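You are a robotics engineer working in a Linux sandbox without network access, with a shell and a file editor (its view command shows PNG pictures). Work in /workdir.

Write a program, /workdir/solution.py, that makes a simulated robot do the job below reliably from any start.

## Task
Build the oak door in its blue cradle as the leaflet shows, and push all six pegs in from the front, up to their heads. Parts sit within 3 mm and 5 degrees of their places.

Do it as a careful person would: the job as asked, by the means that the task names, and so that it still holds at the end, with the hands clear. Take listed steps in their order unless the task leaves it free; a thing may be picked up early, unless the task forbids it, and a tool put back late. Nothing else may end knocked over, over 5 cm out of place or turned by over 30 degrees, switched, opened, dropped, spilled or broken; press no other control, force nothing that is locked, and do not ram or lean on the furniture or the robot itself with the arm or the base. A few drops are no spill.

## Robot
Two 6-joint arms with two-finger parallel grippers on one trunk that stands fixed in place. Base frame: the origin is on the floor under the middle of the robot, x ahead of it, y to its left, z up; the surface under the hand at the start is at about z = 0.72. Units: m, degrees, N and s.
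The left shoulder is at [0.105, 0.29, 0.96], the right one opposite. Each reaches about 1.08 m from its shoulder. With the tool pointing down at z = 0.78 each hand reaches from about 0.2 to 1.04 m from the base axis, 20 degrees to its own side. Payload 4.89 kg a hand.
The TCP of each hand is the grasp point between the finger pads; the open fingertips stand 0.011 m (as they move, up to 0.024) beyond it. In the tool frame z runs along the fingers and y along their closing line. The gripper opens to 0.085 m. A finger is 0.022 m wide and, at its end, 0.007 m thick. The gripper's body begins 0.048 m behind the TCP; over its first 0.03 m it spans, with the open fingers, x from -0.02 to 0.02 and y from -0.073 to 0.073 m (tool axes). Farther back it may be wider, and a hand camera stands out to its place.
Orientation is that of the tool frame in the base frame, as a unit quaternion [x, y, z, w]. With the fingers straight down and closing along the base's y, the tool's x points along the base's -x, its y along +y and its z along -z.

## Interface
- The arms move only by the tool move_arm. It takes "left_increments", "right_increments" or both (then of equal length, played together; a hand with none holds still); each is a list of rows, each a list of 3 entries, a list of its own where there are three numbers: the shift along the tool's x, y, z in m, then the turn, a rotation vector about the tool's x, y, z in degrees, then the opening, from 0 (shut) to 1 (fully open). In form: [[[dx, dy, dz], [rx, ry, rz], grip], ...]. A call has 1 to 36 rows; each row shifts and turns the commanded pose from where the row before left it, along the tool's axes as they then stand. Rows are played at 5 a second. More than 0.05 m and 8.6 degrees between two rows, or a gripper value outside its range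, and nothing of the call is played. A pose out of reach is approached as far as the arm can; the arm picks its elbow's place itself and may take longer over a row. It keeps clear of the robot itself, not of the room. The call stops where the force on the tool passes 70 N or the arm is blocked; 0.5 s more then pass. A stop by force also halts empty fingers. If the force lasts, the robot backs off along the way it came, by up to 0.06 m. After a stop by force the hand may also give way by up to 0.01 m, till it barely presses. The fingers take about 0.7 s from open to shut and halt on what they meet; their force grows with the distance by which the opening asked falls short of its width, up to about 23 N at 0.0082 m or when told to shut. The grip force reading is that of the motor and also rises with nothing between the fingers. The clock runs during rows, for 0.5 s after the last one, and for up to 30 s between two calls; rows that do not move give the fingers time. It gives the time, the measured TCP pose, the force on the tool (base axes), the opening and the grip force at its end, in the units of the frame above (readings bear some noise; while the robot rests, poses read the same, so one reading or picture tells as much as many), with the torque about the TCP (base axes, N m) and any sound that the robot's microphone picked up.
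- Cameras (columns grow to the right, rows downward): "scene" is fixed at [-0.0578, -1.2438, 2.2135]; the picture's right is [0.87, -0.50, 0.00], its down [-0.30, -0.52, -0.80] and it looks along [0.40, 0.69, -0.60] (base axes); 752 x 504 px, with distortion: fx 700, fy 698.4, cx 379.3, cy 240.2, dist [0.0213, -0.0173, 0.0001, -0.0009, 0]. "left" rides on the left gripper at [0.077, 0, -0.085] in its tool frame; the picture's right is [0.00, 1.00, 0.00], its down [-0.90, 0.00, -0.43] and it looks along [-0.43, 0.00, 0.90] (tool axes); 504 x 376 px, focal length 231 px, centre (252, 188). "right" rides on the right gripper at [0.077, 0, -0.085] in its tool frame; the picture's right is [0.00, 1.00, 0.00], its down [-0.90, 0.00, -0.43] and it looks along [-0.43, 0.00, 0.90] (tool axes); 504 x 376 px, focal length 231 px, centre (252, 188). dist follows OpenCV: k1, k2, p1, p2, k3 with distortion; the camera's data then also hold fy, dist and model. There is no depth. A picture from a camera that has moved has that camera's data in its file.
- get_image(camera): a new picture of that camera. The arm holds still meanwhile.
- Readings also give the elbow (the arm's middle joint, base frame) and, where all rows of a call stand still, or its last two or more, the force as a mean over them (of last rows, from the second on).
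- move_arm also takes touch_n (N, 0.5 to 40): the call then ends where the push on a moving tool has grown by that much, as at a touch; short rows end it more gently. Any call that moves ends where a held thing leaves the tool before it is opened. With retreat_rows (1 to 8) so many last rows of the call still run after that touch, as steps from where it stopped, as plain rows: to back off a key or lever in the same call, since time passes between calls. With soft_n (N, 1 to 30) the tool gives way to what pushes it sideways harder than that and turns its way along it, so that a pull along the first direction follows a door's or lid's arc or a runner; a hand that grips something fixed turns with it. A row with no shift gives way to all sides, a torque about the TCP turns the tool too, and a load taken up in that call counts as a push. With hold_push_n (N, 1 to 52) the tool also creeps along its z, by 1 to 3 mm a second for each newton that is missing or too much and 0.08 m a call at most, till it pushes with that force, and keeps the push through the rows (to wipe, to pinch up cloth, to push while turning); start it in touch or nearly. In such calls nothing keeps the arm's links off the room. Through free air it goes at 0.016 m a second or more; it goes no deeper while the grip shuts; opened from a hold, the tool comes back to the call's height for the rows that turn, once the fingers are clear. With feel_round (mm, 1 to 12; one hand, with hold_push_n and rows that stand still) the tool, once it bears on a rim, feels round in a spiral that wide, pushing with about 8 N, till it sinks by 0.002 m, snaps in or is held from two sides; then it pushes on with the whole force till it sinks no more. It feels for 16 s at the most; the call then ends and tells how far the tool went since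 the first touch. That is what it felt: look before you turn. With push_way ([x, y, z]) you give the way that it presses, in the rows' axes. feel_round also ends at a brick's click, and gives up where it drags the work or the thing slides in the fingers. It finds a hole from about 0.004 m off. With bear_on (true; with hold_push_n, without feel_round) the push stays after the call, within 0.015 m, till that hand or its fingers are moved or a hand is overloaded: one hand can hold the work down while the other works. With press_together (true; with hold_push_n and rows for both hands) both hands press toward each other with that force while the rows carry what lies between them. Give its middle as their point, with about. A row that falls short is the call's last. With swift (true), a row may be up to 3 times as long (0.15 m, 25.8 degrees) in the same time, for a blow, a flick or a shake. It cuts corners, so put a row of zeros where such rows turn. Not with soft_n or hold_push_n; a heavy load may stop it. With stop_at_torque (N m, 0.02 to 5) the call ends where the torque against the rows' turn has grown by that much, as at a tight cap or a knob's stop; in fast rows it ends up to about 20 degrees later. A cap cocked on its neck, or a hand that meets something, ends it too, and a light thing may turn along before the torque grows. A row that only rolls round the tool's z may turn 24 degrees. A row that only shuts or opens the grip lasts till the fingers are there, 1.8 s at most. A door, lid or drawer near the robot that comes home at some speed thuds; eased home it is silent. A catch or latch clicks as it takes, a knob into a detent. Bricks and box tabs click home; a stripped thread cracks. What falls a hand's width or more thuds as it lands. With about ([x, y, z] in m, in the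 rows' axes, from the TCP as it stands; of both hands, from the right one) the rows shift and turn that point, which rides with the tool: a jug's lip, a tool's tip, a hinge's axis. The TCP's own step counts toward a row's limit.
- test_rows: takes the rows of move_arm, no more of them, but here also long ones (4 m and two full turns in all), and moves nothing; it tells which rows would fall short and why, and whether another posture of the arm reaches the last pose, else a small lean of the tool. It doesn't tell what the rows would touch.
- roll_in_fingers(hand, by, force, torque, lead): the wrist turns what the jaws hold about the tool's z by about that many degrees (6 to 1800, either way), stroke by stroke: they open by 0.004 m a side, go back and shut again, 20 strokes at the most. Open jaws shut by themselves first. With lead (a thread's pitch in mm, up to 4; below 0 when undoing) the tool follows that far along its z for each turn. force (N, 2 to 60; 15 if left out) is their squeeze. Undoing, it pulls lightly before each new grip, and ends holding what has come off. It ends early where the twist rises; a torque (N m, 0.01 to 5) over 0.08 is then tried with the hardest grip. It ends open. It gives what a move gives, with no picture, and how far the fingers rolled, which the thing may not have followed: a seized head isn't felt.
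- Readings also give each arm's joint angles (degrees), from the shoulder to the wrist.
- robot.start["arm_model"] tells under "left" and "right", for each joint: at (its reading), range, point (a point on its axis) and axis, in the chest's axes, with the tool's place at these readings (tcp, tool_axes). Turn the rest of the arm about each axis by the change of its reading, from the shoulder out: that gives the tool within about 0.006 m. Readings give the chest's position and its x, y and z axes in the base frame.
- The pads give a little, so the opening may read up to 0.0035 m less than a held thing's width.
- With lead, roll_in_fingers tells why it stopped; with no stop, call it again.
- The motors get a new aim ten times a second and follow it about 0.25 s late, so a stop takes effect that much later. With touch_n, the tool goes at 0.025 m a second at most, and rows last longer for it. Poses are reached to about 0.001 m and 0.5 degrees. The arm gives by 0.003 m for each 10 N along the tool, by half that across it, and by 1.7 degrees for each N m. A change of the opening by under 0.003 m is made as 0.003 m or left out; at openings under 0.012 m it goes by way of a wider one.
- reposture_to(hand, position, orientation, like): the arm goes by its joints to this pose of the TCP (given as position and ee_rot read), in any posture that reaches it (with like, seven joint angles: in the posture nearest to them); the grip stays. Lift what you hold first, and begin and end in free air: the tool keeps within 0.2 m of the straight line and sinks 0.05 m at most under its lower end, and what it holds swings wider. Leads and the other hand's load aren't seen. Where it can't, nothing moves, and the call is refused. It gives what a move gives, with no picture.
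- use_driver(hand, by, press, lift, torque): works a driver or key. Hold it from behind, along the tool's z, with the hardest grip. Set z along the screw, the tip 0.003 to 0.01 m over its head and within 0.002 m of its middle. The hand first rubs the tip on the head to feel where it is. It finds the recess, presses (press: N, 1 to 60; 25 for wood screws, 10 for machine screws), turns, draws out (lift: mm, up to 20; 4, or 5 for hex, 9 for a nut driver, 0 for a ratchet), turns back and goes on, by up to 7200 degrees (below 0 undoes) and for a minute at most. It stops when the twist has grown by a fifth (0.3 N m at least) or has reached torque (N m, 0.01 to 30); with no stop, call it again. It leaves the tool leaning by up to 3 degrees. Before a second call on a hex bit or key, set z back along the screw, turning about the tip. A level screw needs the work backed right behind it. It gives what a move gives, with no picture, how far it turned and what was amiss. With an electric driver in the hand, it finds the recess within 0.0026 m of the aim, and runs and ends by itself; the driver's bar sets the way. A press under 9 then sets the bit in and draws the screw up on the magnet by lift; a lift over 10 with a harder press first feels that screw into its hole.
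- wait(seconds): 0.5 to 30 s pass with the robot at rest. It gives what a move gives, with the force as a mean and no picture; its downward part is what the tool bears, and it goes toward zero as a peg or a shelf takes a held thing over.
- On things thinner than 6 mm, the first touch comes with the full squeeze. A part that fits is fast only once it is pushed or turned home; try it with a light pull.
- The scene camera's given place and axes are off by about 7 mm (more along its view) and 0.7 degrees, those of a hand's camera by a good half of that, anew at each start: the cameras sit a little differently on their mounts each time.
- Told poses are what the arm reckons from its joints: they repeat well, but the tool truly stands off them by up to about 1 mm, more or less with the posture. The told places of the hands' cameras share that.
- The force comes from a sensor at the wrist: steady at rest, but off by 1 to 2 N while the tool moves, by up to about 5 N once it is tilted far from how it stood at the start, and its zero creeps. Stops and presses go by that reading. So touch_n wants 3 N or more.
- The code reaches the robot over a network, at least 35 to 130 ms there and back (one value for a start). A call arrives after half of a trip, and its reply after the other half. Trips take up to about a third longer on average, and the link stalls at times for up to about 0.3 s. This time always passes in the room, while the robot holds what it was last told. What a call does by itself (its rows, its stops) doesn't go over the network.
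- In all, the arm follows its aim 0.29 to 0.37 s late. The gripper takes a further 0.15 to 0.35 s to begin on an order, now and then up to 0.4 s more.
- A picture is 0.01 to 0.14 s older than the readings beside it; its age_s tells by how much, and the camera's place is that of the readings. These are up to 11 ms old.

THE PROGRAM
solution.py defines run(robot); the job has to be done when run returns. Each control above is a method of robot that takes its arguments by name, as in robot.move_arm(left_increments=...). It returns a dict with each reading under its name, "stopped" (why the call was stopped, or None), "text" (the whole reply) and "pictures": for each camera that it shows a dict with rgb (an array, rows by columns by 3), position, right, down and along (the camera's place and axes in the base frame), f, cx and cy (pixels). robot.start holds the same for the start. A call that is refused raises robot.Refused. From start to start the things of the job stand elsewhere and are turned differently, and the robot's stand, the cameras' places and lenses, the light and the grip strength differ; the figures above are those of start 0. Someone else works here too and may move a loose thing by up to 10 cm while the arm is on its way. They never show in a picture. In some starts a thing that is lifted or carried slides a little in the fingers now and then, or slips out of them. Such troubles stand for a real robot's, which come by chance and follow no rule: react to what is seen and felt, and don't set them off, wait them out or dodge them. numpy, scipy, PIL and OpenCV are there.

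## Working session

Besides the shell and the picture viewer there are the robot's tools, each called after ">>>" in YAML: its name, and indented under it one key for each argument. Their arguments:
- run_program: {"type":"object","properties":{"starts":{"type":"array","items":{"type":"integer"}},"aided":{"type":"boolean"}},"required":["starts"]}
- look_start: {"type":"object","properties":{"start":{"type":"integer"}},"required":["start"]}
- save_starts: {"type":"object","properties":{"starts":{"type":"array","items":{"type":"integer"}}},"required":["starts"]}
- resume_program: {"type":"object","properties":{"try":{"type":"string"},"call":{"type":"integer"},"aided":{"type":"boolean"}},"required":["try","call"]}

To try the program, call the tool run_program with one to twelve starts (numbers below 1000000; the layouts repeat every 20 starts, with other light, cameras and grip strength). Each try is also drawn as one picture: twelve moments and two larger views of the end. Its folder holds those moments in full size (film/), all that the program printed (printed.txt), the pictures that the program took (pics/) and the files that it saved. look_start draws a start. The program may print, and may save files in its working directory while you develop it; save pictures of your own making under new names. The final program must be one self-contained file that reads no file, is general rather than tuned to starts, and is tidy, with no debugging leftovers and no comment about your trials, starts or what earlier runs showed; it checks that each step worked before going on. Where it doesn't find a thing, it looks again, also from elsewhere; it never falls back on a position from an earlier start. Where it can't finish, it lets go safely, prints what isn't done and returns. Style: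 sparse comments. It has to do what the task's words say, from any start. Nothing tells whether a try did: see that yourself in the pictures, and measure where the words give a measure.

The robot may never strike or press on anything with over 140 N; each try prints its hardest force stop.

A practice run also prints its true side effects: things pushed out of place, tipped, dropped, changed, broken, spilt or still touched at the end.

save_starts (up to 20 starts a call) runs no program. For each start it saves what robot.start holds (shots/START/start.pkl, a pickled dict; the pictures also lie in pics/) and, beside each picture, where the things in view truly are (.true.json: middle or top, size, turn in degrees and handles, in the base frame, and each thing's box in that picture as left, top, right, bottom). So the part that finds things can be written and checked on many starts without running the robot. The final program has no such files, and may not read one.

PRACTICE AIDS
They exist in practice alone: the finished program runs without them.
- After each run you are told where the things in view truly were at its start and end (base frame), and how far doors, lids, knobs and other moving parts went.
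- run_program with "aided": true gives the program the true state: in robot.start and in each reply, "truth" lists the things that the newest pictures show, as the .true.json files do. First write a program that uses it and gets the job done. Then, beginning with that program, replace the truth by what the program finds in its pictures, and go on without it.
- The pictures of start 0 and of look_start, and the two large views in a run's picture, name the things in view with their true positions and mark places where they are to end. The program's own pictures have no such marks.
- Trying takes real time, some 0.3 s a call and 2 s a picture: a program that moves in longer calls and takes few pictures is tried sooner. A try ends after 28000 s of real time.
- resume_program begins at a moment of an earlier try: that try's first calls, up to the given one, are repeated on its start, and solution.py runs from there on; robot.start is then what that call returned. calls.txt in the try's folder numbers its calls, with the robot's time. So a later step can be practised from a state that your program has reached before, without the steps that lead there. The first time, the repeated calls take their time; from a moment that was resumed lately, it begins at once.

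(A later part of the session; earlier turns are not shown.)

```bash
cd /workdir; cat src/h_job.py
```

```text
# ---------------------------------------------------------------- choosing grips

AROUND = [apply(turn(Z, yaw), X) for yaw in range(0, 360, 45)]
WAYS_OUT = [[48 * Z]] + [[reach * way + 8 * Z, reach * way + 48 * Z] for reach in (15, 40, 75) for way in AROUND]
ATTITUDES = [turn(Z, yaw) @ turn(Y, pitch) @ turn(X, roll)
             for yaw in range(0, 360, 30) for pitch in range(-90, 91, 30) for roll in range(0, 360, 30)]


def ranked(plans):
    return sorted((plan for plan in plans if plan.cost < np.inf), key=lambda plan: plan.cost)


class Planner(Bench):
    def room(self, part, offsets, bodies=None):
        """The least distance from a part at any of these offsets to some bodies, or to all others."""
        return spacing(part.shape, [self.along(offset) @ part.pose for offset in offsets], bodies or self.scene(part))

    def way_out(self, part):
        """The offsets by which a part comes free of what holds it, or None where it is hemmed in."""
        for step in STEPS:
            off = apply(inv(self.cradle.pose), part.pose[:3, 3]) - step.pose[:3, 3]
            inside = norm(np.cross(off, step.out)) < 12 and -4 < off @ step.out < norm(step.way[-1])
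            if inside and step.shape is part.shape:
                return [offset - step.out * (off @ step.out) for offset in step.way[::-1]]
        if self.racked(part):
            return [-38 * X - 2.5 * Z if part.shape is PEG else 48 * Z]
        tall = [Body(LEAFLET, self.cradle.pose), *self.placed.values()]
        for way in sorted(WAYS_OUT, key=lambda way: -min(35, self.room(part, way[-1:], tall))):
            offsets = np.r_[np.linspace(0 * X, way[0], 5)[1:], np.linspace(way[0], way[-1], 4)]
            if self.room(part, offsets) > -2.5:
                return way
        return None

    def lifting(self, part, tool, width, way):
        """The tool's poses along a way out; it goes higher by as much as the part droops once it is gripped."""
        gripped = tool @ squared(inv(tool) @ part.pose, width)
        droop = max(0, (part.corners() - apply(gripped, part.shape.corners))[:, 2].max() - 3)
        return [self.along(offset) @ tool for offset in way[:-1] + [way[-1] + droop * Z]]

    def effort(self, hand, poses, opening, part):
        """How awkward some tool poses at a part are for a hand; infinite where it can't take them."""
        qs = [hand.chain.joints(T) for T in poses]
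        if any(q is None for q in qs):
            return np.inf
        spheres = hand.spheres(qs, opening)
        room = min(clearance(*spheres, self.obstacles(part)), gap(spheres, hand.other.parked) - 25)
        if room < 0.5:
            return np.inf
        slack = np.minimum(qs - LIMITS[:, 0], LIMITS[:, 1] - qs).min(0)
        across = max(0, -poses[0][1, 3] * hand.chain.mirror[1])
        return max(0, 10 - room) / 4 + np.clip(25 - slack, 0, None).sum() / 8 + across / 300

    def pickings(self, part, plans):
        """Those of some plans by which a part can be taken from where it lies, easiest first."""
        way, found = self.way_out(part), []
        for plan in plans if way else []:
            pose = part.pose @ inv(plan.hold)
            if pose[2, 2] < 0.05:
                poses = [pose, pose @ shift(-STANDOFF * Z)] + self.lifting(part, pose, plan.width, way)
                effort = self.effort(plan.hand, poses, opening_for(part.shape, plan.width), part) + self.doubt()
                found.append(plan._replace(cost=plan.cost + effort))
        return ranked(found)

    def any_plans(self, shape, hands):
        return [Plan(option.cost, hand, option.hold, option.width) for hand in hands for option in any_grips(shape)]

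    def seat(self, step, hold):
        """The tool's pose with the part home, or with the fingers at the door where they cover a peg's shaft."""
        proud = apply(inv(hold), box(11, 0, fingertip(10)))[:, 0].max() + 4 if step.shape is PEG else 0
        return self.along(max(0, proud) * step.out) @ self.goal(step) @ inv(hold) if -8 < proud < 10 else None

    def seat_effort(self, hand, part, step, hold, width):
        seat = self.seat(step, hold)
        if seat is None or seat[2, 2] > -0.25:
            return np.inf
        way = [self.along(offset) @ self.goal(step) @ inv(hold) for offset in step.way]
        return self.effort(hand, [seat, seat @ shift(-STANDOFF * Z)] + way, opening_for(part.shape, width), part)

    def open_steps(self, part, steps):
        """The steps that take this part and that no other part is in the way of."""
        others = [other for other in self.loose if other is not part]
        return [step for step in steps if step.shape is part.shape and spacing(
            step.shape, [self.along(share * step.way[-1]) @ self.goal(step) for share in (0, 0.5, 1)], others) > 1]

    def seatings(self, hands, part, steps):
        """The grips with which a part can be brought to a seat, easiest first."""
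        plans = []
        for (rank, step), hand, option in itertools.product(enumerate(steps), hands, GRIPS[part.shape]):
            hold = option.hold @ step.facing
            cost = 10 * rank + option.cost + self.seat_effort(hand, part, step, hold, option.width)
            plans += [Plan(cost, hand, hold @ same, option.width) for same in SYMMETRY[part.shape]]
        return ranked({(p.hand, tuple(p.hold.round(2).flat)): p for p in ranked(plans)[::-1]}.values())

    def meeting(self, part, giving, takings, tries=6):
        """A plan for the taker and a pose of the part at which one hand can pass it to the other, or None."""
        margin = 2 * MARGIN[part.shape]
        middle = apply(self.cradle.pose, (-170, np.clip(-self.cradle.pose[1, 3], -330, 200), 0))

        def spheres(plan):
            balls = hand_balls(round(plan.width + margin))[0]
            centres = [apply(inv(plan.hold), balls[:, :3] - back * Z) for back in (0, 20, STANDOFF)]
            return np.vstack(centres), np.tile(balls[:, 3], 3)

        apart = (t for t in takings if t.hand is not giving.hand and gap(spheres(giving), spheres(t)) > 12)
        for taking in itertools.islice(apart, tries):
            both, options = (giving, taking), []
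            for height, attitude in itertools.product((200, 300), ATTITUDES):
                pose = shift(middle + height * Z) @ attitude
                tools = [pose @ inv(plan.hold) for plan in both]
                if max(tool[2, 2] for tool in tools) > 0.1:
                    continue
                qs = [[plan.hand.chain.joints(tool @ shift(-back * Z)) for back in (0, STANDOFF)]
                      for plan, tool in zip(both, tools)]
                if all(q is not None for q in qs[0] + qs[1]):
                    slack = np.minimum(qs - LIMITS[:, 0], LIMITS[:, 1] - qs).min()
                    options.append((min(slack, 35) - height / 20 - self.doubt(), pose, qs))
            for _, pose, qs in sorted(options, key=lambda option: -option[0])[:30]:
                arms = [plan.hand.spheres(q, plan.width + margin) for plan, q in zip(both, qs)]
                links = [plan.hand.chain.balls(q, ROUGH_HAND[3:]) for plan, q in zip(both, qs)]
                rooms = [clearance(*arm, self.obstacles(part)) for arm in arms]
                rooms += [gap(arms[0], links[1]), gap(arms[1], links[0])]
                if min(spacing(part.shape, [pose], self.obstacles(part)), *rooms) > 30:
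                    return taking, pose
        return None

    def resting_place(self, hand, steps):
        """An open place on the table for the held part, if possible one from which it can go straight to its seat."""
        part, options = hand.load, []
        for rest, yaw in itertools.product(QUARTER_TURNS, range(0, 90, 30)):
            attitude = turn(Z, yaw) @ rest
            if (attitude @ inv(hand.hold))[2, 2] < -0.4:
                lo, hi = np.sort(apply(attitude, part.shape.corners), axis=0)[[0, -1]]
                xs, ys = np.arange(-302 - lo[0], -60, 45), np.arange(-500 - lo[1], 500 - hi[1], 60)
                for x, y in itertools.product(xs, ys):
                    pose = self.cradle.pose @ shift(x, y, 6 - lo[2]) @ attitude
                    room = spacing(part.shape, [pose], self.scene(part))
                    toppling = 200 + abs(x + 140) + abs(y) / 4 if hi[2] > 30 else 0
                    cost = abs(pose[1, 3]) / 15 - min(room, 100) + toppling + 5 * self.doubt()
                    options += [(cost, pose @ inv(hand.hold))] * int(room > 15)
        opening, held = opening_for(part.shape, hand.width), part.pose
        easy = (T for _, T in sorted(options, key=lambda option: option[0])
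                if self.effort(hand, [T, T @ shift(-STANDOFF * Z), shift(50 * Z) @ T], opening, part) < 6)
        tools, finals = list(itertools.islice(easy, 12)), self.seatings(self.hands, part, steps)
        for tool in tools:
            part.pose = shift(-6 * Z) @ tool @ hand.hold
            if self.pickings(part, finals):
                tools = [tool]
                break
        part.pose = held
        if not tools:
            raise Trouble("there is no room to put the part down")
        return tools[0]

    def lie_of(self, panel):
        """A fallen panel's pose in the cradle's frame, x towards the door and z up, and its length along that x."""
        local = inv(self.cradle.pose) @ panel.pose
        flat = (T for T in QUARTER_TURNS if abs(T[0, 2]) > 0.5)
        turned = max(flat, key=lambda T: (local @ T)[0, 0] + 9 * (local @ T)[2, 2])
        return local @ turned, 2 * abs(turned[:3, 0]) @ PANEL.hi

    def openings(self, part):
        """The offsets by which a fallen part can slide to an open place on the table, the best first."""
        corners = apply(inv(self.cradle.pose), part.corners())
        offsets = [reach * way for reach in (60, 170) for way in AROUND[2:7] if corners[:, 2].min() < 15]
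        free = [offset for offset in offsets if (corners + offset)[:, 0].min() > -300 and self.room(part, [offset]) > 8
                and self.room(part, np.outer((0.2, 0.4, 0.6, 0.8), offset)) > min(0, self.room(part, [0 * X])) - 1.5]
        return sorted(free, key=lambda offset: norm(offset) + offset[0] / 3 - min(60, self.room(part, [offset])))

    def shoves(self, part, offset):
        """Paths in the cradle's frame along which the shut fingertips would push a part by an offset."""
        lie, way, balls = Body(part.shape, inv(self.cradle.pose) @ part.pose), offset / norm(offset), hand_balls(1)[0]
        heights = [height for height in (3, 15, 30) if height < lie.corners()[:, 2].max() - 5]
        edge = np.cross(way, Z) * np.ptp(lie.corners() @ np.cross(way, Z)) / 2
        for aside, height, lean, yaw in itertools.product((0, -0.5, 0.5), heights, (0, 15, 30, 45), (0, 90)):
            tool = turn(Y, 180 - lean) @ turn(Z, yaw)
            middle = lie.pose[:3, 3] + aside * edge - apply(tool, fingertip(1) * Z)
            tool = shift(*middle[:2], height - (apply(tool, balls[:, :3])[:, 2] - balls[:, 3]).min()) @ tool
            touching = (way * back for back in range(-200, 0, 3)
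                        if clearance(apply(tool, balls[:, :3]) + way * back, balls[:, 3], [lie]) < 5)
            for start in itertools.islice(touching, 1):
                yield [shift(start + more) @ tool for more in (50 * Z, 0, offset / 2, offset + 5 * way)]

    def easiest(self, part, opening, path):
        """The hand that best takes a path given in the cradle's frame, with its poses, or None."""
        options = [(hand, self.cradle.pose @ np.array(path) @ flip) for hand in self.hands for flip in SYMMETRY[STILE]]
        costs = [self.effort(hand, poses, opening, part) + self.doubt() for hand, poses in options]
        return options[np.argmin(costs)] if min(costs) < np.inf else None


# ---------------------------------------------------------------- handling parts

LANE = -110


class Handler(Planner):
    def pick(self, part, plan):
        hand, giver = plan.hand, self.holder()
        if not giver:
            self.park(hand.other)
        self.move(hand, part.pose @ inv(plan.hold) @ shift(-STANDOFF * Z), opening_for(part.shape, plan.width))
        before, scene, views = part.pose, self.scene(), [hand.look()]
        if giver:
            views.append(giver.look())
            self.find_in_fingers(giver, views)
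        elif part.shape is STILE:
            hand.claim = [hand.chain.joints(part.pose @ inv(plan.hold))]
            views += filter(None, [self.glance(hand.other, part.pose[:3, 3], 0, 38, 330)])
            hand.claim = []
            close_in(views, part, scene)
            slide_along(views[-1:], part, scene)
        close_in(views, part, scene)
        if giver:
            giver.hold = inv(giver.pose) @ part.pose
        if support(views, part, scene)[0] < 0.27 or abs(part.corners() - apply(before, part.shape.corners)).max() > 12:
            raise Trouble("the part isn't where it was")
        grasp = part.pose @ inv(plan.hold)
        hand.slide(grasp @ shift(-0.75 * STANDOFF * Z), 6)
        hand.aim = between(hand.aim, hand.pose, 0.6)
        hand.slide(grasp, 5, touch_n=8)
        self.take(part, plan)

    def take(self, part, plan):
        """Closes the fingers on a part and lifts it free."""
        hand, giver, opening = plan.hand, self.holder(), plan.hand.opening
        way = self.way_out(part) or WAYS_OUT[0]
        if norm((hand.pose - part.pose @ inv(plan.hold))[:3, 3]) < 4:
            hand.set_opening(0)
        slant = np.sqrt(1.001 - abs(plan.hold[1, :3]).max() ** 2)
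        if not -7.5 < hand.width - plan.width < 2 + 14 * slant or hand.width < 6:
            hand.set_opening(opening)
            hand.back_off()
            raise Trouble("the fingers didn't close on the part")
        if giver:
            self.release(giver)
        lifting = self.lifting(part, hand.aim, plan.width, way)
        hand.load, hand.hold = part, squared(inv(hand.pose) @ part.pose, plan.width)
        if giver:
            return self.park(giver)
        self.park(hand.other)
        for pose in lifting:
            if hand.slide(pose, 6, touch_n=20):
                self.release(hand)
                raise Trouble("the part didn't come free")

    def release(self, hand):
        opening = opening_for(hand.load.shape, hand.width)
        hand.load = None
        hand.set_opening(opening)
        hand.back_off()

    def find_in_fingers(self, hand, views):
        """Searches the ways in which a part can slide between the pads; gives how firmly its pose is then known."""
        part, pads = hand.load, hand.pose @ shift((fingertip(hand.width) - 8) * Z)
        step = np.degrees(2 / norm(part.shape.hi))
        slides = lattice((30, 0, 30, 0, 12), (2, 1, 2, 1, step, 1))
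        slides[:, [0, 2]] -= 2 * np.round(9 * pads[2, [0, 2]])
        part.pose = hand.pose @ hand.hold
        others = self.scene(part)
        if snap(views, part, others, slides, pads, 0.1) < 0.45:
            swung = [Body(part.shape, pads @ turn(Y, angle) @ inv(pads) @ part.pose) for angle in range(-60, 61, 20)]
< truncated lines 263-323 >
...elf.take_stock()
        return bool(found)

    def rake(self, panel):
        """Draws a fallen panel off the cradle by the edge of its raised field; tells whether it could be tried."""
        lie, length = self.lie_of(panel)
        draw = (apply(inv(self.cradle.pose), panel.corners())[:, 0].max() - PLATE_FRONT + 12) / max(lie[0, 0], 0.7)
        lean = turn(Z, np.degrees(np.arctan2(lie[1, 0], lie[0, 0]))) @ pad_at(35, 0, 1)
        points = apply(lie, [(length / 2 - 10, 0, 40), (length / 2 - 10, 0, 8), (length / 2 - 10 - draw, 0, 7)])
        found = self.easiest(panel, 1, [shift(point) @ lean for point in points])
        drawn = self.along(-draw * X) @ panel.pose
        if not found or spacing(PANEL, [drawn], [part for part in self.loose if part is not panel]) < 0:
            return False
        hand, (above, start, end) = found
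        self.feel_down(hand, 0, above, start)
        hand.slide(end @ inv(start) @ hand.aim, 3, touch_n=15)
        self.take_stock()
        return True

    def tip_up(self, panel):
        """Pushes a flat panel to the cradle, tips it up on one pad and takes it; tells whether it could be tried."""
        lie, length = self.lie_of(panel)
        behind = apply(inv(self.cradle.pose), panel.corners())[:, 0].min() - 7
        pivot, (arc, raised) = shift(PLATE_FRONT, np.clip(lie[1, 3], -170, 170), 5.4), tipping_arc(length)
        path = [shift(behind, lie[1, 3], height) @ pad_at(18, 2.5, WIDE) for height in (45, 5.4)]
        found = self.easiest(panel, WIDE, path + [pivot @ T for T in arc])
        if not found:
            return False
        hand, (above, start, *arc) = found
        self.feel_down(hand, WIDE, above, start)
        level = shift((hand.aim - start)[2, 3] * Z + 0.7 * Z)
        hand.slide(level @ start, 2)
        hand.slide(level @ self.along(25 * X) @ arc[0], 3, touch_n=6)
        short = (hand.aim - arc[0])[:3, 3] @ self.cradle.pose[:3, 0] + 2
        if abs(short) > 4 or lie[0, 0] < 0.98:
            self.take_stock()
            return True
        level = level @ self.along(short * X)
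        hand.follow([hand.aim] + [level @ T for T in arc], 4)
        panel.pose = level @ self.cradle.pose @ pivot @ raised @ inv(self.cradle.pose @ lie) @ panel.pose
        self.take(panel, Plan(0, hand, inv(hand.aim) @ panel.pose, 14))
        return True


# ---------------------------------------------------------------- the job

AIMS = [(0, 0), (0, 0), (0, 1.5), (0, -1.5), (1.5, 0), (-1.5, 0)]


class Job(Handler):
    def fetch(self, steps):
        """Picks up a part for one of these steps, if possible with a grip that takes it to its seat."""
        def turn_of(part):
            wanted = [step.shape for step in steps].index(part.shape)
            in_seat = any(norm((part.pose - self.goal(step))[:3, 3]) < 30 for step in steps)
            return not in_seat, wanted, part.pose[0, 3] - part.pose[1, 3] / 9

        parts = [p for p in self.loose if p.pose[2, 3] > 0 and any(p.shape is step.shape for step in steps)]
        finals = {}
        for part in sorted(parts, key=turn_of):
            finals[part] = self.seatings(self.hands, part, self.open_steps(part, steps))
            for plan in self.pickings(part, finals[part]):
                return self.pick(part, plan)
        for part in filter(finals.get, finals):
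            plans = self.pickings(part, self.any_plans(part.shape, self.hands))
            passable = (plan for plan in plans[:60] if part.shape is not PEG and self.meeting(part, plan, finals[part]))
            for plan in itertools.chain(passable, plans):
                return self.pick(part, plan)
        if not any(self.free_up(part) for part in finals):
            raise Trouble(f"no hand can take a part for the {steps[0].name}")

    def free_up(self, part):
        """Does something about a part that no hand can take as it lies; tells whether there was anything to try."""
        if part.shape is PANEL:
            on_cradle = apply(inv(self.cradle.pose), part.corners())[:, 0].max() > PLATE_FRONT + 2
            if self.rake(part) if on_cradle else self.tip_up(part):
                return True
        near = {other: spacing(other.shape, [other.pose], [part]) for other in self.loose if other is not part}
        for other in sorted(near, key=near.get):
            if near[other] < 75 and other.shape is not PEG:
                for plan in self.pickings(other, self.any_plans(other.shape, self.hands)):
                    self.pick(other, plan)
                    return True
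        return self.shove(part)

    def over(self, hand, step, offset):
        return self.along(offset) @ self.goal(step) @ inv(hand.hold)

    def witness(self, hand, point):
        """This hand's view of a point of its load and the other hand's, which looks along the closing line."""
        sideways = abs(hand.pose[:3, 1] @ self.cradle.pose[:3, 1]) > 0.7
        way = (76 * hand.chain.mirror[1], 22, 200) if sideways else (0, 20, 260)
        screens = self.scene(hand.load) + [Body(hand_shape(round(hand.width)), hand.pose)]
        other = self.glance(hand.other, point, *way, screens)
        hand.claim = []
        return [hand.look()] + [other] * bool(other)

    def locate(self, hand, views):
        """Measures the held part against the door; tells how far it is from where it was thought to be."""
        part, before = hand.load, hand.load.corners()
        if self.measure(views, part, self.find_in_fingers(hand, views)) < 0.2:
            raise Trouble("the part doesn't show in the fingers")
        turn_right(views, part, self.scene())
        hand.hold = inv(hand.pose) @ part.pose
        return abs(part.corners() - before).max()

    def line_up(self, hand, step):
        if step.shape is PEG:
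            return self.line_up_peg(hand, step)
        for _ in range(3):
            self.carry(hand, self.over(hand, step, step.way[0]))
            seat = self.seat(step, hand.hold)
            hand.claim = [q for q in map(hand.chain.joints, (seat, seat @ shift(-STANDOFF * Z))) if q is not None]
            foot = hand.load.pose[:3, 3] - (abs(step.out) @ step.shape.hi - 3) * step.out
            if self.locate(hand, self.witness(hand, foot)) < 5 or not self.can_seat(hand, step):
                break

    def line_up_peg(self, hand, step):
        """A peg shows poorly against the door, so it is measured against the bare table first."""
        peg = hand.load
        spots = [self.cradle.pose @ shift(x, step.pose[1, 3] + y, 25)
                 for y, x in itertools.product(sorted(range(-320, 321, 40), key=abs), (-180, -230))]
        bare = [T @ inv(hand.hold) for T in spots if spacing(PEG, [T, T @ shift(65, 0, -20)], self.scene(peg)) > 40]
        easy = next((T for T in bare if self.effort(hand, [T], 20, peg) < 5 + self.doubt()), None)
        if easy is None:
            raise Trouble("there is no bare table to look at the peg against")
        self.move(hand, easy)
        if trace_peg(hand.look(), peg) < 2:
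            raise Trouble("the peg doesn't show in the fingers")
        hand.hold = inv(hand.pose) @ peg.pose
        if self.can_seat(hand, step):
            self.carry(hand, self.over(hand, step, step.way[0]))
            view = hand.look()
            self.measure([view])
            hand.hold = inv(hand.pose) @ view.hand.pose @ hand.hold

    def can_seat(self, hand, step):
        return self.seat_effort(hand, hand.load, step, hand.hold, hand.width) < np.inf

    def place(self, hand, step):
        """Lines the held part up by eye and pushes it home; after a miss it backs off and looks again."""
        part = hand.load
        for offset in AIMS:
            self.line_up(hand, step)
            if not self.can_seat(hand, step):
                return
            home = self.insert(hand, step, offset @ np.array([Y, np.cross(step.out, Y)]))
            if home and step.shape is PEG:
                return self.press_home(hand, step)
            if home and self.looks_seated(hand, step):
                self.release(hand)
                return self.check(step, part)
            for point in step.way[::-1]:
                pose = self.over(hand, step, point)
                if (pose - hand.pose)[:3, 3] @ self.along(step.out)[:3, 3] > -3:
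                    hand.slide(pose, 5, touch_n=20)
        raise Trouble(f"the {step.name} doesn't go in")

    def insert(self, hand, step, aside):
        *way, last = [self.over(hand, step, point + aside) for point in step.way]
        if any(hand.slide(pose, 4, touch_n=6) for pose in way):
            return False
        hand.settle(last, self.along(8 * step.out)[:3, 3], 0.6 if step.shape is PEG else 1)
        seat, out = self.seat(step, hand.hold), self.along(step.out)[:3, 3]

        def short():
            return out @ (hand.pose - seat)[:3, 3] + step.sway

        def push(force):
            return hand.slide(shift(-(short() + 3 + step.sway / 2) * out) @ hand.aim, 2.5, touch_n=force)

        home = 9.5 if step.shape is PEG else 3.5
        push(6)
        if step.shape is PEG and short() > 17:
            return False
        # Each stop leaves the hand where the chamfers have steered it, so a new push goes on from there.
        for force in (10, 13, 13) if short() > home or step.shape is PEG else ():
            if not push(force) or short() < home:
                break
        if short() > home and step.shape is not PEG:
            hand.play([hand.aim] * 3, hold_push_n=10, feel_round=3, push_way=(-out @ hand.aim[:3, :3]).tolist())
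            hand.aim = hand.pose
            push(12)
        return short() < home

    def press_home(self, hand, step):
        """Lets go of a peg in its hole, presses on it with the shut fingertips and counts it if it feels home."""
        peg, hand.load, out = hand.load, None, self.along(step.out)[:3, 3]
        hand.set_opening(opening_for(PEG, hand.width))
        corner = min(apply(hand.aim, box(11, 0, fingertip(0))), key=out.dot)
        home = shift(apply(self.goal(step), PEG.lo * X) - corner) @ hand.aim
        hand.slide(shift(16 * out) @ home, 6)
        hand.set_opening(0)
        for force in (14, 24):
            hand.slide(shift(-(10 + step.sway) * out) @ home, 2.5, touch_n=force)
            # The fingertips' round corners sink in a little.
            proud = out @ (hand.pose - home)[:3, 3] + step.sway + 1.5
            if proud < 2.5:
                break
        hand.slide(shift(12 * out) @ home, 4)
        peg.pose = shift(proud * out) @ self.goal(step) if proud > -4 else NOWHERE
        if not -4 < proud < 3:
            hand.back_off()
            raise Trouble(f"the {step.name} isn't home")
        self.count(step, peg)
        self.square_up(hand, shift(-11 * out - 2 * Z) @ home)

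    def square_up(self, hand, grasp):
        """Pressing may roll a peg in its hole; a pinch on its flats sets the head square again."""
        opening = opening_for(PEG, 10)
        hand.set_opening(opening)
        if not hand.slide(grasp, 4, touch_n=5):
            hand.set_opening(0)
            hand.set_opening(opening)
        hand.back_off()

    def looks_seated(self, hand, step):
        """Whether the part has come along with the hand, so that it is safe to let go."""
        self.locate(hand, [hand.look(), hand.other.look()])
        return norm((hand.load.pose - self.goal(step))[:3, 3]) < 6

    def check(self, step, part):
        """Counts a step as done if its part shows in its seat."""
        part.pose, views = self.goal(step), [hand.look() for hand in self.hands]
        snap(views, part, self.scene(), np.outer(range(-1, 16), np.r_[step.out, 0, 0, 0]), self.cradle.pose, 0.02)
        if self.measure(views, part, (2, 0.6)) < 0.25:
            raise Trouble(f"the {step.name} doesn't show in its place")
        turn_right(views, part, self.scene())
        off = (part.corners() - apply(self.goal(step), part.shape.corners)) @ self.cradle.pose[:3, :3]
        if (off @ step.out).max() > (4.8 if step.shape is PANEL else 3.3) or abs(off).max() > 5.5:
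            raise Trouble(f"the {step.name} isn't home")
        self.count(step, part)

    def count(self, step, part):
        self.loose.remove(part)
        self.placed[step], self.setbacks = part, 0

    def advance(self, steps):
        """Does the next thing that one of these steps needs."""
        hand = self.holder()
        if hand is None:
            return self.fetch(steps)
        part = hand.load
        steps = self.open_steps(part, steps)
        for step in steps:
            effort, same = min(((self.seat_effort(hand, part, step, hand.hold @ same, hand.width), same)
                                for same in SYMMETRY[part.shape]), key=lambda option: option[0])
            if effort < np.inf:
                hand.hold, part.pose = hand.hold @ same, part.pose @ same
                return self.place(hand, step)
        if not (steps and part.shape is not PEG and self.hand_over(hand, steps)):
            self.setbacks += 1
            self.set_down(hand, steps)

    def recover(self, steps):
        """Finds out how things stand after a setback; a part that keeps giving trouble is put down."""
        hand = self.holder()
        if hand:
            part, around = hand.load, self.obstacles(hand.load)
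            if min(spacing(part.shape, [part.pose], around), hand.rooms([hand.angles], around)[0]) < 5:
                hand.slide(shift(25 * Z) @ hand.aim, 4, touch_n=6)
            if self.setbacks % 3 == 0:
                self.set_down(hand, steps)
            elif part.shape is not PEG:
                self.locate(hand, self.witness(hand, part.pose[:3, 3]))
        if not self.holder():
            self.take_stock()

    def build(self):
        trouble = None
        for _ in range(150):
            steps = self.due()
            if not steps:
                return
            if self.setbacks > 14:
                raise trouble or Trouble(f"nothing that was tried brought the {steps[0].name} to its place")
            try:
                (self.recover if trouble else self.advance)(steps)
                trouble = None
            except Trouble as setback:
                trouble, self.setbacks = setback, self.setbacks + 1

    def finish(self):
        """Puts down whatever is held and takes the hands away, as far as that can be done."""
        for action, hand in itertools.product((self.put_away, self.withdraw, self.park), self.hands):
            with suppress(Trouble, self.robot.Refused):
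                action(hand)

    def put_away(self, hand):
        if hand.load:
            self.set_down(hand)


def run(robot):
    job = Job(robot)
    try:
        job.survey()
        job.build()
    except (Trouble, robot.Refused) as trouble:
        print("Stopped:", trouble)
    job.finish()
    left = [step.name for step in STEPS if step not in job.placed]
    print("Not done: " + ", ".join(left) if left else "The door is built and all six pegs are in.")
```

```bash
cd /workdir; cat src/g_bench.py; cat src/f_steps.py
```

```text
# ---------------------------------------------------------------- knowing where things are

class Bench:
    """The two hands and what they have seen of the table."""

    def __init__(self, robot):
        self.robot = robot
        self.hands = left, right = Hand(robot, "left"), Hand(robot, "right")
        left.other, right.other = right, left
        self.cradle = Body(CRADLE, shift(800, 0, 720))
        self.loose, self.racks, self.placed = [], [], {}
        self.seen, self.setbacks, self.random = False, 0, np.random.default_rng(0)

    def holder(self):
        return next((hand for hand in self.hands if hand.load), None)

    def due(self):
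        """The steps left in the first stage that isn't finished."""
        return next(filter(None, ([step for step in stage if step not in self.placed] for stage in STAGES)), [])

    def doubt(self):
        """A random cost, so that a way that keeps failing isn't chosen every time."""
        return self.random.random() * 2 * np.clip(self.setbacks - 1, 0, 4)

    def scene(self, *without):
        return [b for b in [self.cradle] + self.loose + self.racks + list(self.placed.values()) if b not in without]

    def obstacles(self, *without):
        shapes = [TABLE, LEAFLET] + [UNSEEN] * (not self.seen)
        return self.scene(*without) + [Body(shape, self.cradle.pose) for shape in shapes]

    def racked(self, part):
        return any(norm((rack.pose - part.pose)[:3, 3]) < 6 for rack in self.racks)

    def along(self, offset):
        return shift(self.cradle.pose[:3, :3] @ offset)

    def goal(self, step):
        """Where a step's part belongs, given where its hosts were last seen."""
        offsets = []
        for host in step.hosts:
            nearest = apply(inv(host.pose), step.pose[:3, 3] + step.way[-1]).clip(host.shape.lo, host.shape.hi)
            offsets.append(apply(self.placed[host].pose, nearest) - apply(self.cradle.pose @ host.pose, nearest))
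        return shift(np.mean(offsets or [0 * X], 0)) @ self.cradle.pose @ step.pose

    def move(self, hand, goal, opening=None):
        """The fingers may widen on the way, but they narrow only on arrival."""
        hand.opening = max(hand.opening, opening or 0)
        route = hand.route(goal, self.obstacles())
        if route is None and not hand.other.load:
            aside = hand.other.route(hand.other.rest, self.obstacles())
            if aside:
                hand.other.travel(aside)
                route = hand.route(goal, self.obstacles())
        if route is None:
            raise Trouble(f"the {hand.side} hand has no free way")
        hand.travel(route)
        if opening is not None and opening < hand.opening:
            hand.set_opening(opening)

    def park(self, hand):
        if norm(untwist(inv(hand.rest) @ hand.pose)) > 20:
            self.move(hand, hand.rest)
        if self.seen and hand.opening > 25:
            hand.set_opening(20)

    def glance(self, hand, point, heading, dip, distance, through=()):
        """A view of a point past some bodies from about this direction, or None where the hand can't get to any."""
        obstacles, berth = self.obstacles(), 20 + 5 * min(self.setbacks, 8)

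        def usable(goal):
            q = hand.chain.joints(goal)
            eye = (goal @ hand.mount.pose)[:3, 3]
            clear = q is not None and goal[0, 3] > 270 and hand.rooms([q], obstacles, berth=berth)[0] > 16
            return clear and not hidden(eye, point[None], through)[0]

        goals = (hand.viewpoint(point, *np.add((heading, dip, distance), more)) for more in NUDGES)
        for goal in itertools.islice(filter(usable, goals), 0, 12, 4):
            route = hand.route(goal, obstacles)
            if route is not None:
                hand.travel(route)
                return hand.look()
        return None

    def tour(self, sights, veer=0):
        views = []
        for hand, its in zip(self.hands, sights):
            self.park(hand.other)
            for point, heading, *way in its:
                views.append(self.glance(hand, apply(self.cradle.pose, point), heading + veer, *way))
        return [view for view in views if view]

    def spot_cradle(self, views):
        search = Search(views, blue, shift(720 * Z), ((400, 1200), 850))
        found = search.candidates(PLATE, UPRIGHT, np.arange(-90, 90, 3), 1)
        if found:
            self.cradle.pose = found[0][1]
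        return bool(found)

    def spot_stock(self, views, parts):
        """Looks for parts that stand as they were laid out, and notes what holds them."""
        search = Search(views, oak, self.cradle.pose, ((-320, 80), (-520, 450)), self.scene(*parts, *self.racks))
        search.known += self.racks
        for part in parts:
            found = search.find(*STOCK[part.shape])
            if found:
                part.pose = found.pose
                search.exclude(part)
            if found and part.shape in RACKS and not self.racked(part):
                place = shift((part.pose - self.cradle.pose)[:3, 3]) @ self.cradle.pose
                self.racks.append(Body(RACKS[part.shape], place))
                search.known.append(self.racks[-1])

    def survey(self):
        views = [hand.look(self.robot.start["pictures"][hand.side]) for hand in self.hands]
        mounts = {hand.mount: (4, 0.4) for hand in self.hands}
        self.spot_cradle(views)
        for veer, enough in ((0, 0.5), (20, 0.42), (-20, 0.3)):
            self.cradle.pose = shift(self.cradle.pose[:3, 3])
            views += self.tour(SIGHTS, veer)
            for hand in self.hands:
                align_mount([view for view in views if view.mount is hand.mount])
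            self.spot_cradle(views)
            snap(views, self.cradle, [], lattice((40, 14, 0, 0, 0, 6), (2, 2, 1, 1, 1, 0.5)), self.cradle.pose)
            fit(views, {self.cradle: (10, 10, 2, 0.02, 0.02, 3), **mounts}, [], reaches=COARSE + FINE)
            if support(views, self.cradle, [])[0] > enough:
                break
        else:
            raise Trouble("the cradle isn't in sight")
        self.loose = [Body(shape, NOWHERE) for shape in [STILE] * 2 + [END_RAIL] * 3 + [PEG] * 6 + [PANEL] * 2]
        self.spot_stock(views, self.loose)
        scene = self.scene()
        max((p for p in self.loose if p.shape is END_RAIL), key=lambda rail: evidence(
            views, Body(CENTRE_RAIL, rail.pose), self.scene(rail)) - evidence(views, rail, scene)).shape = CENTRE_RAIL
        for part in self.loose[:2]:
            snap(views, part, scene, lattice((0, 40), 1), part.pose)
        fit(views, {self.cradle: (1, 1, 1, 0.02, 0.02, 0.2), **dict.fromkeys(self.loose, (2, 0.5)), **mounts}, scene)
        self.seen = True
        for hand in self.hands:
            hand.brink = apply(self.cradle.pose, -250 * X)[0]
        if any(part.pose[2, 3] < 0 for part in self.loose):
            self.take_stock()

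    def measure(self, views, part=None, sigma=None):
        """Fits the door so far, and a part, to some views."""
        loose = {part: sigma} if part else {}
        for step, other in self.placed.items():
            if other.shape is not PEG:
                other.pose, loose[other] = self.cradle.pose @ step.pose, (0.6, 0.8, 0.4, 0.1, 0.4, 0.1)
        fit(views, loose, self.scene(), [self.cradle], COARSE[1:])
        return part and support(views, part, self.scene())[0]

    def withdraw(self, hand):
        if hand.rooms([hand.angles], self.obstacles())[0] < 15:
            hand.back_off(touch_n=15)
        rise = self.cradle.pose[2, 3] + 300 - hand.pose[2, 3]
        hand.travel(rise > 20 and hand.route(shift(rise * Z) @ hand.pose, self.obstacles()) or [])

    def take_stock(self):
        """Looks the whole table over and finds again whatever has moved."""
        for action, hand in itertools.product((self.withdraw, self.park), self.hands):
            action(hand)
        self.seen, views, moved = False, [], []
        for veer in (0, 25) if self.setbacks < 2 else self.random.uniform(-40, 40, 2):
            views += self.tour([near + far for near, far in zip(SIGHTS, WIDER)], veer)
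            hunt, missing = Hunt(views, self.cradle.pose), []
            for part in sorted(self.loose, key=lambda part: -norm(part.shape.hi)):
                slid = part.shape is STILE and slide_along(views, part, self.scene()) > 6
                if slid or support(views, part, self.scene())[0] < (0.25 if self.racked(part) else IN_SIGHT):
                    seats = [self.goal(step) for step in self.due() if step.shape is part.shape is not PEG]
                    (moved if hunt.find(part, self.scene(part), seats) else missing).append(part)
            if not missing:
                break
        else:
            self.spot_stock(views, missing)
        self.seen = True
        for part in dict.fromkeys(part for part in moved if part not in missing):
            point = apply(inv(self.cradle.pose), part.pose[:3, 3])
            close = self.tour([[(point, side * heading, 50, 230) for heading in (70, -10)] for side in SIDES])
            polish(views + close, part, self.scene(part))
            lay_flat(close or views, part, self.scene(part), self.cradle.pose)


# ---------------------------------------------------------------- grips and steps

Grip = namedtuple("Grip", "cost hold width")
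Plan = namedtuple("Plan", "cost hand hold width")
UPRIGHT, WIDE = np.eye(4), 80
MARGIN = {STILE: 9, END_RAIL: 8, CENTRE_RAIL: 8, PANEL: 7, PEG: 6}


def grip(cost, axis, point, approach, flip, width, depth):
    """Fingers that close along the axis and reach past the point by depth; hold is the part in the tool frame."""
    tcp = point - approach * (fingertip(width) - depth)
    return Grip(cost, inv(frame(tcp, np.cross(axis * flip, approach), axis * flip, approach)), width)


def from_above(axis, lean):
    return apply(turn(axis, lean), -Z)


def grips_through(cost, height, width, depth):
    return [grip(cost + abs(lean) / 20, X, height * Z, from_above(X, lean), flip, width, depth)
            for lean in (0, -12, 12, -24, 24, -35, 35, -45, 45) for flip in SIDES]


def peg_grip(cost, lean, corner):
    """The leading corner of the pads lies at a point of the head, and the camera sees the tip beyond it."""
    return Grip(cost, shift(-11 * X) @ grip(cost, Y, corner, from_above(Y, lean), 1, 10, 0).hold, 10)


def grips_round(axis, width, points, depth=3, cost=0):
    across = np.roll(axis, 1)
    return [grip(cost + norm(point) / 60, axis, np.array(point), apply(turn(axis, angle), across), flip, width, depth)
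            for point in points for angle in range(0, 360, 15) for flip in SIDES]


def grips_under_rim():
    """Grips that come in at a slant, with one finger under a panel's overhanging rim."""
    options = []
    for y, z, angle in itertools.product((-55, -28, 0, 28, 55), (-64, -32, 0, 32, 64), range(0, 360, 30)):
        inward = apply(turn(X, angle), Y)
        if (abs((0, y, z) - 10.5 * inward) > PANEL.hi).any():
            for slant, flip in itertools.product((-35, -25, -15, 15, 25, 35), SIDES):
                axis, approach = apply(turn(np.cross(X, inward), slant), [X, inward])
                options.append(grip(2 + abs(slant) / 10, axis, np.array((0, y, z)), approach, flip, 13, 7))
    return options


def grips_on_lying_peg(cost, skew, width, point, most):
    """The pads end just above what the peg lies on, whichever side of it is up; they close askew of its y."""
    axis, options = apply(turn(Z, skew), Y), []
    for lean, side, flip in itertools.product((0, 10, 20, 30, 45, 60, 72), SIDES, SIDES):
        approach = from_above(axis, side * lean)
        ahead = 11 * approach * (1, 1, 0)
        hold = grip(0, axis, point + ahead + (norm(ahead) - 3) * Z, approach, flip, width, 0).hold
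        options += [Grip(cost + lean / 20, hold @ same, width) for same in SYMMETRY[PEG] if lean <= most]
    return options


def roomy(shape, grips):
    """The grips that keep the palm and knuckles off the part."""
    def room(option):
        balls, fingers = hand_balls(round(option.width))
        return clearance(balls[fingers:, :3], balls[fingers:, 3], [Body(shape, option.hold)])

    return [option for option in grips if room(option) > 3]


RAIL_GRIPS = grips_through(3, 48, 22, 14) + [
    grip(abs(lean + 30) / 20 + (flip < 0) + (height > 50) / 2, Y, height * Z, from_above(Y, lean), flip, 45, 14)
    for lean in range(-70, 31, 10) for flip in SIDES for height in (46, 54)]
PEG_GRIPS = [peg_grip(abs(lean + 26) / 5, lean, -6.5 * X) for lean in (-22, -26, -31, -36)]
PEG_GRIPS += [peg_grip(5, lean, (-4.5, 0, height)) for lean, height in ((-22, 4.4), (-26, 5.8))]

# Grips with which a part goes to its seat, for a part that faces as the door does.
GRIPS = {shape: roomy(shape, grips) for shape, grips in (
    (STILE, grips_through(0, 7, 22, 14)), (END_RAIL, RAIL_GRIPS), (CENTRE_RAIL, RAIL_GRIPS), (PEG, PEG_GRIPS),
    (PANEL, grips_through(0, 28, 14, 11) + grips_through(0.3, 40, 14, 11) + grips_through(1.5, 63, 7.6, 8)))}


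@lru_cache(None)
def any_grips(shape):
    """Grips that only have to lift a part, however it lies."""
    if shape is STILE:
        points = [y * Y for y in (0, -25, 25, -45, 45, -70, 70)]
        shallow = [(0, y, z) for y in (0, -60, 60, -110, 110) for z in (-14, 14)]
        return roomy(shape, grips_round(X, 22, points) + grips_round(Z, 45, points)
                     + grips_round(X, 22, shallow, cost=2))
    if shape is PANEL:
        points = [(0, 0, z) for z in (-30, 30)] + [(0, y, z) for y in (-22, 22) for z in (-30, 0, 30)]
        rim = [(0, y, z) for y in (-52, 0, 52) for z in (-62, 0, 62) if y or z]
        return roomy(shape, grips_round(X, 14, points, 6) + grips_round(X, 7.6, rim, 6) + grips_under_rim())
    if shape is PEG:
        ways = [(abs(skew) / 7, skew, 10 + abs(skew) / 5, x * X, 90) for skew in range(-40, 41, 20) for x in (-11, -6)]
        ways += [(4 + abs(skew) / 7 + abs(y) / 3, 90 + skew, 39, (abs(skew) / 3, y, 0), 10 if y else 90)
                 for skew in (0, -15, 15) for y in (0, -6, 6)]
        standing = grips_round(Y, 10, [-11 * X], 2, 4) + grips_round(Z, 10, [-11 * X], 2, 4)
        return sum((grips_on_lying_peg(*way) for way in ways), standing)
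    points, tenons = [z * Z for z in (0, -25, 25, -50, 50)], [z * Z for z in (-80, 80)]
    shallow = [(0, y, z) for y in (-14, 14) for z in (0, -50, 50)]
    return roomy(shape, grips_round(X, 22, points) + grips_round(Y, 45, points) + grips_round(X, 22, shallow, cost=2)
                 + grips_round(X, 8, tenons) + grips_round(Y, 28, tenons))


def squared(hold, width):
    """The pads turn a part square and centre it between them."""
    axis = hold[:3, abs(hold[1, :3]).argmax()]
    pads = shift((fingertip(width) - 7) * Z)
    tilt = Rotation.align_vectors([Y], [axis * np.sign(axis[1])])[0].as_rotvec(degrees=True)
    hold = pads @ turn(tilt) @ inv(pads) @ hold
    return shift(-hold[1, 3] * Y) @ hold


def opening_for(shape, width):
    return min(OPEN, width + 2 * MARGIN[shape])


def pad_at(lean, depth, width):
    """The tool leaning back from a point that lies on its lower pad, by depth short of the tip."""
    approach = from_above(Y, -lean)
    closing = np.cross(approach, Y)
    return inv(grip(0, closing, closing * width / 2, approach, 1, width, depth).hold)


def tipping_arc(length):
    """Tool poses that swing a lying panel up about its far edge, and the panel's lie once they close on it."""
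    rises = np.linspace(0, 35, 15)
    arc = [shift(apply(turn(Y, rise), (2 - length) * X)) @ pad_at(lean, 2.5, WIDE)
           for rise, lean in zip(rises, np.interp(rises, (0, 20, 35), (18, 22, 30)))]
    grasp = shift(apply(turn(Y, 55), (42 - length) * X - 7 * Z)) @ pad_at(35, 0, 14)
    return arc + [grasp], turn(Y, 55) @ shift(-length / 2 * X)


class Step:
    """The way runs from where the part is lined up by eye to just before it meets its hosts.

    Sway is how far the hosts give before they bear.
    """

    def __init__(self, name, shape, place, way, hosts=(), facing=UPRIGHT, sway=0):
        self.name, self.shape, self.way, self.hosts, self.facing, self.sway = name, shape, way, hosts, facing, sway
        self.pose, self.out = shift(place) @ facing, way[-1] / norm(way[-1])


def leaflet():
    """The leaflet's stages; the steps within one may be taken in any order."""
    lower = Step("lower stile", STILE, 72.5 * Z, [60 * Z, 41 * Z])
    rails = [Step(f"{name} rail", shape, y * Y + 160 * Z, [53 * Z, 35 * Z], [lower], facing)
             for name, shape, y, facing in zip(("left", "centre", "right"), (END_RAIL, CENTRE_RAIL, END_RAIL), JOINTS,
                                               (UPRIGHT, UPRIGHT, HALF_TURNS[2]))]
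    panels = [Step(f"{name} panel", PANEL, y * Y + 159.5 * Z, [147 * Z - 32 * X, 145 * Z - 14 * X, 144 * Z], hosts)
              for name, y, hosts in (("left", PITCH / 2, rails[:2]), ("right", -PITCH / 2, rails[1:]))]
    upper = Step("upper stile", STILE, 247.5 * Z, [55 * Z, 35 * Z], rails, HALF_TURNS[1])
    pegs = [[Step(f"{row} {name} peg", PEG, y * Y + z * Z - 8.5 * X, [-38 * X, -26 * X], [host], sway=sway)
             for name, y in zip(("left", "centre", "right"), JOINTS)]
            for row, z, host, sway in (("lower", 78, lower, 0), ("upper", 242, upper, 10))]
    return [[lower], [rails[0], rails[2], rails[1]], panels, [upper], *pegs]


STAGES = leaflet()
STEPS = sum(STAGES, [])

# How each kind of part is laid out: variants (shape, resting pose), yaws, search reach.
STANDING_RAIL = [(END_RAIL, shift(103 * Z)), (END_RAIL, shift(103 * Z) @ HALF_TURNS[2])], [0], 20
STOCK = {
    STILE: ([(STILE, shift(22.5 * Z) @ HALF_TURNS[1]), (STILE, shift(22.5 * Z))], np.arange(-90, 90, 2), 8),
    END_RAIL: STANDING_RAIL,
    CENTRE_RAIL: STANDING_RAIL,
    PEG: ([(PEG_HEAD, shift(33 * Z) @ turn(Y, -4))], [0], 8),
    PANEL: ([(PANEL, shift(78.5 * Z))], [0], 24)}
RACKS = {END_RAIL: RAIL_RACK, CENTRE_RAIL: RAIL_RACK, PANEL: PANEL_RACK, PEG: PEG_BLOCK}

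# Each hand's views of the table: the point looked at, heading, dip and distance.
SIGHTS = [[((-70, 230, 60), -75, 45, 380), ((-90, 130, 40), -35, 55, 400),
           ((-80, 0, 30), 0, 68, 390), ((-70, -60, 30), 30, 52, 420)],
          [((-70, -300, 50), 75, 45, 380), ((-90, -200, 30), 40, 55, 400),
           ((-90, -280, 30), 0, 60, 360), ((-70, -90, 30), 5, 52, 430)]]
WIDER = [[((40, 200, 30), -50, 72, 430), ((-120, 400, 30), -10, 70, 420)],
         [((30, -120, 30), 35, 75, 450), ((-90, -440, 30), -5, 70, 420)]]
NUDGES = sorted(itertools.product((0, -12, 12, -24, 24, -40, 40), (0, -8, 8, -16, 18), (0, 40, 90, 150, 210)),
                key=lambda n: abs(n[0]) / 14 + abs(n[1]) / 8 + n[2] / 60)
```

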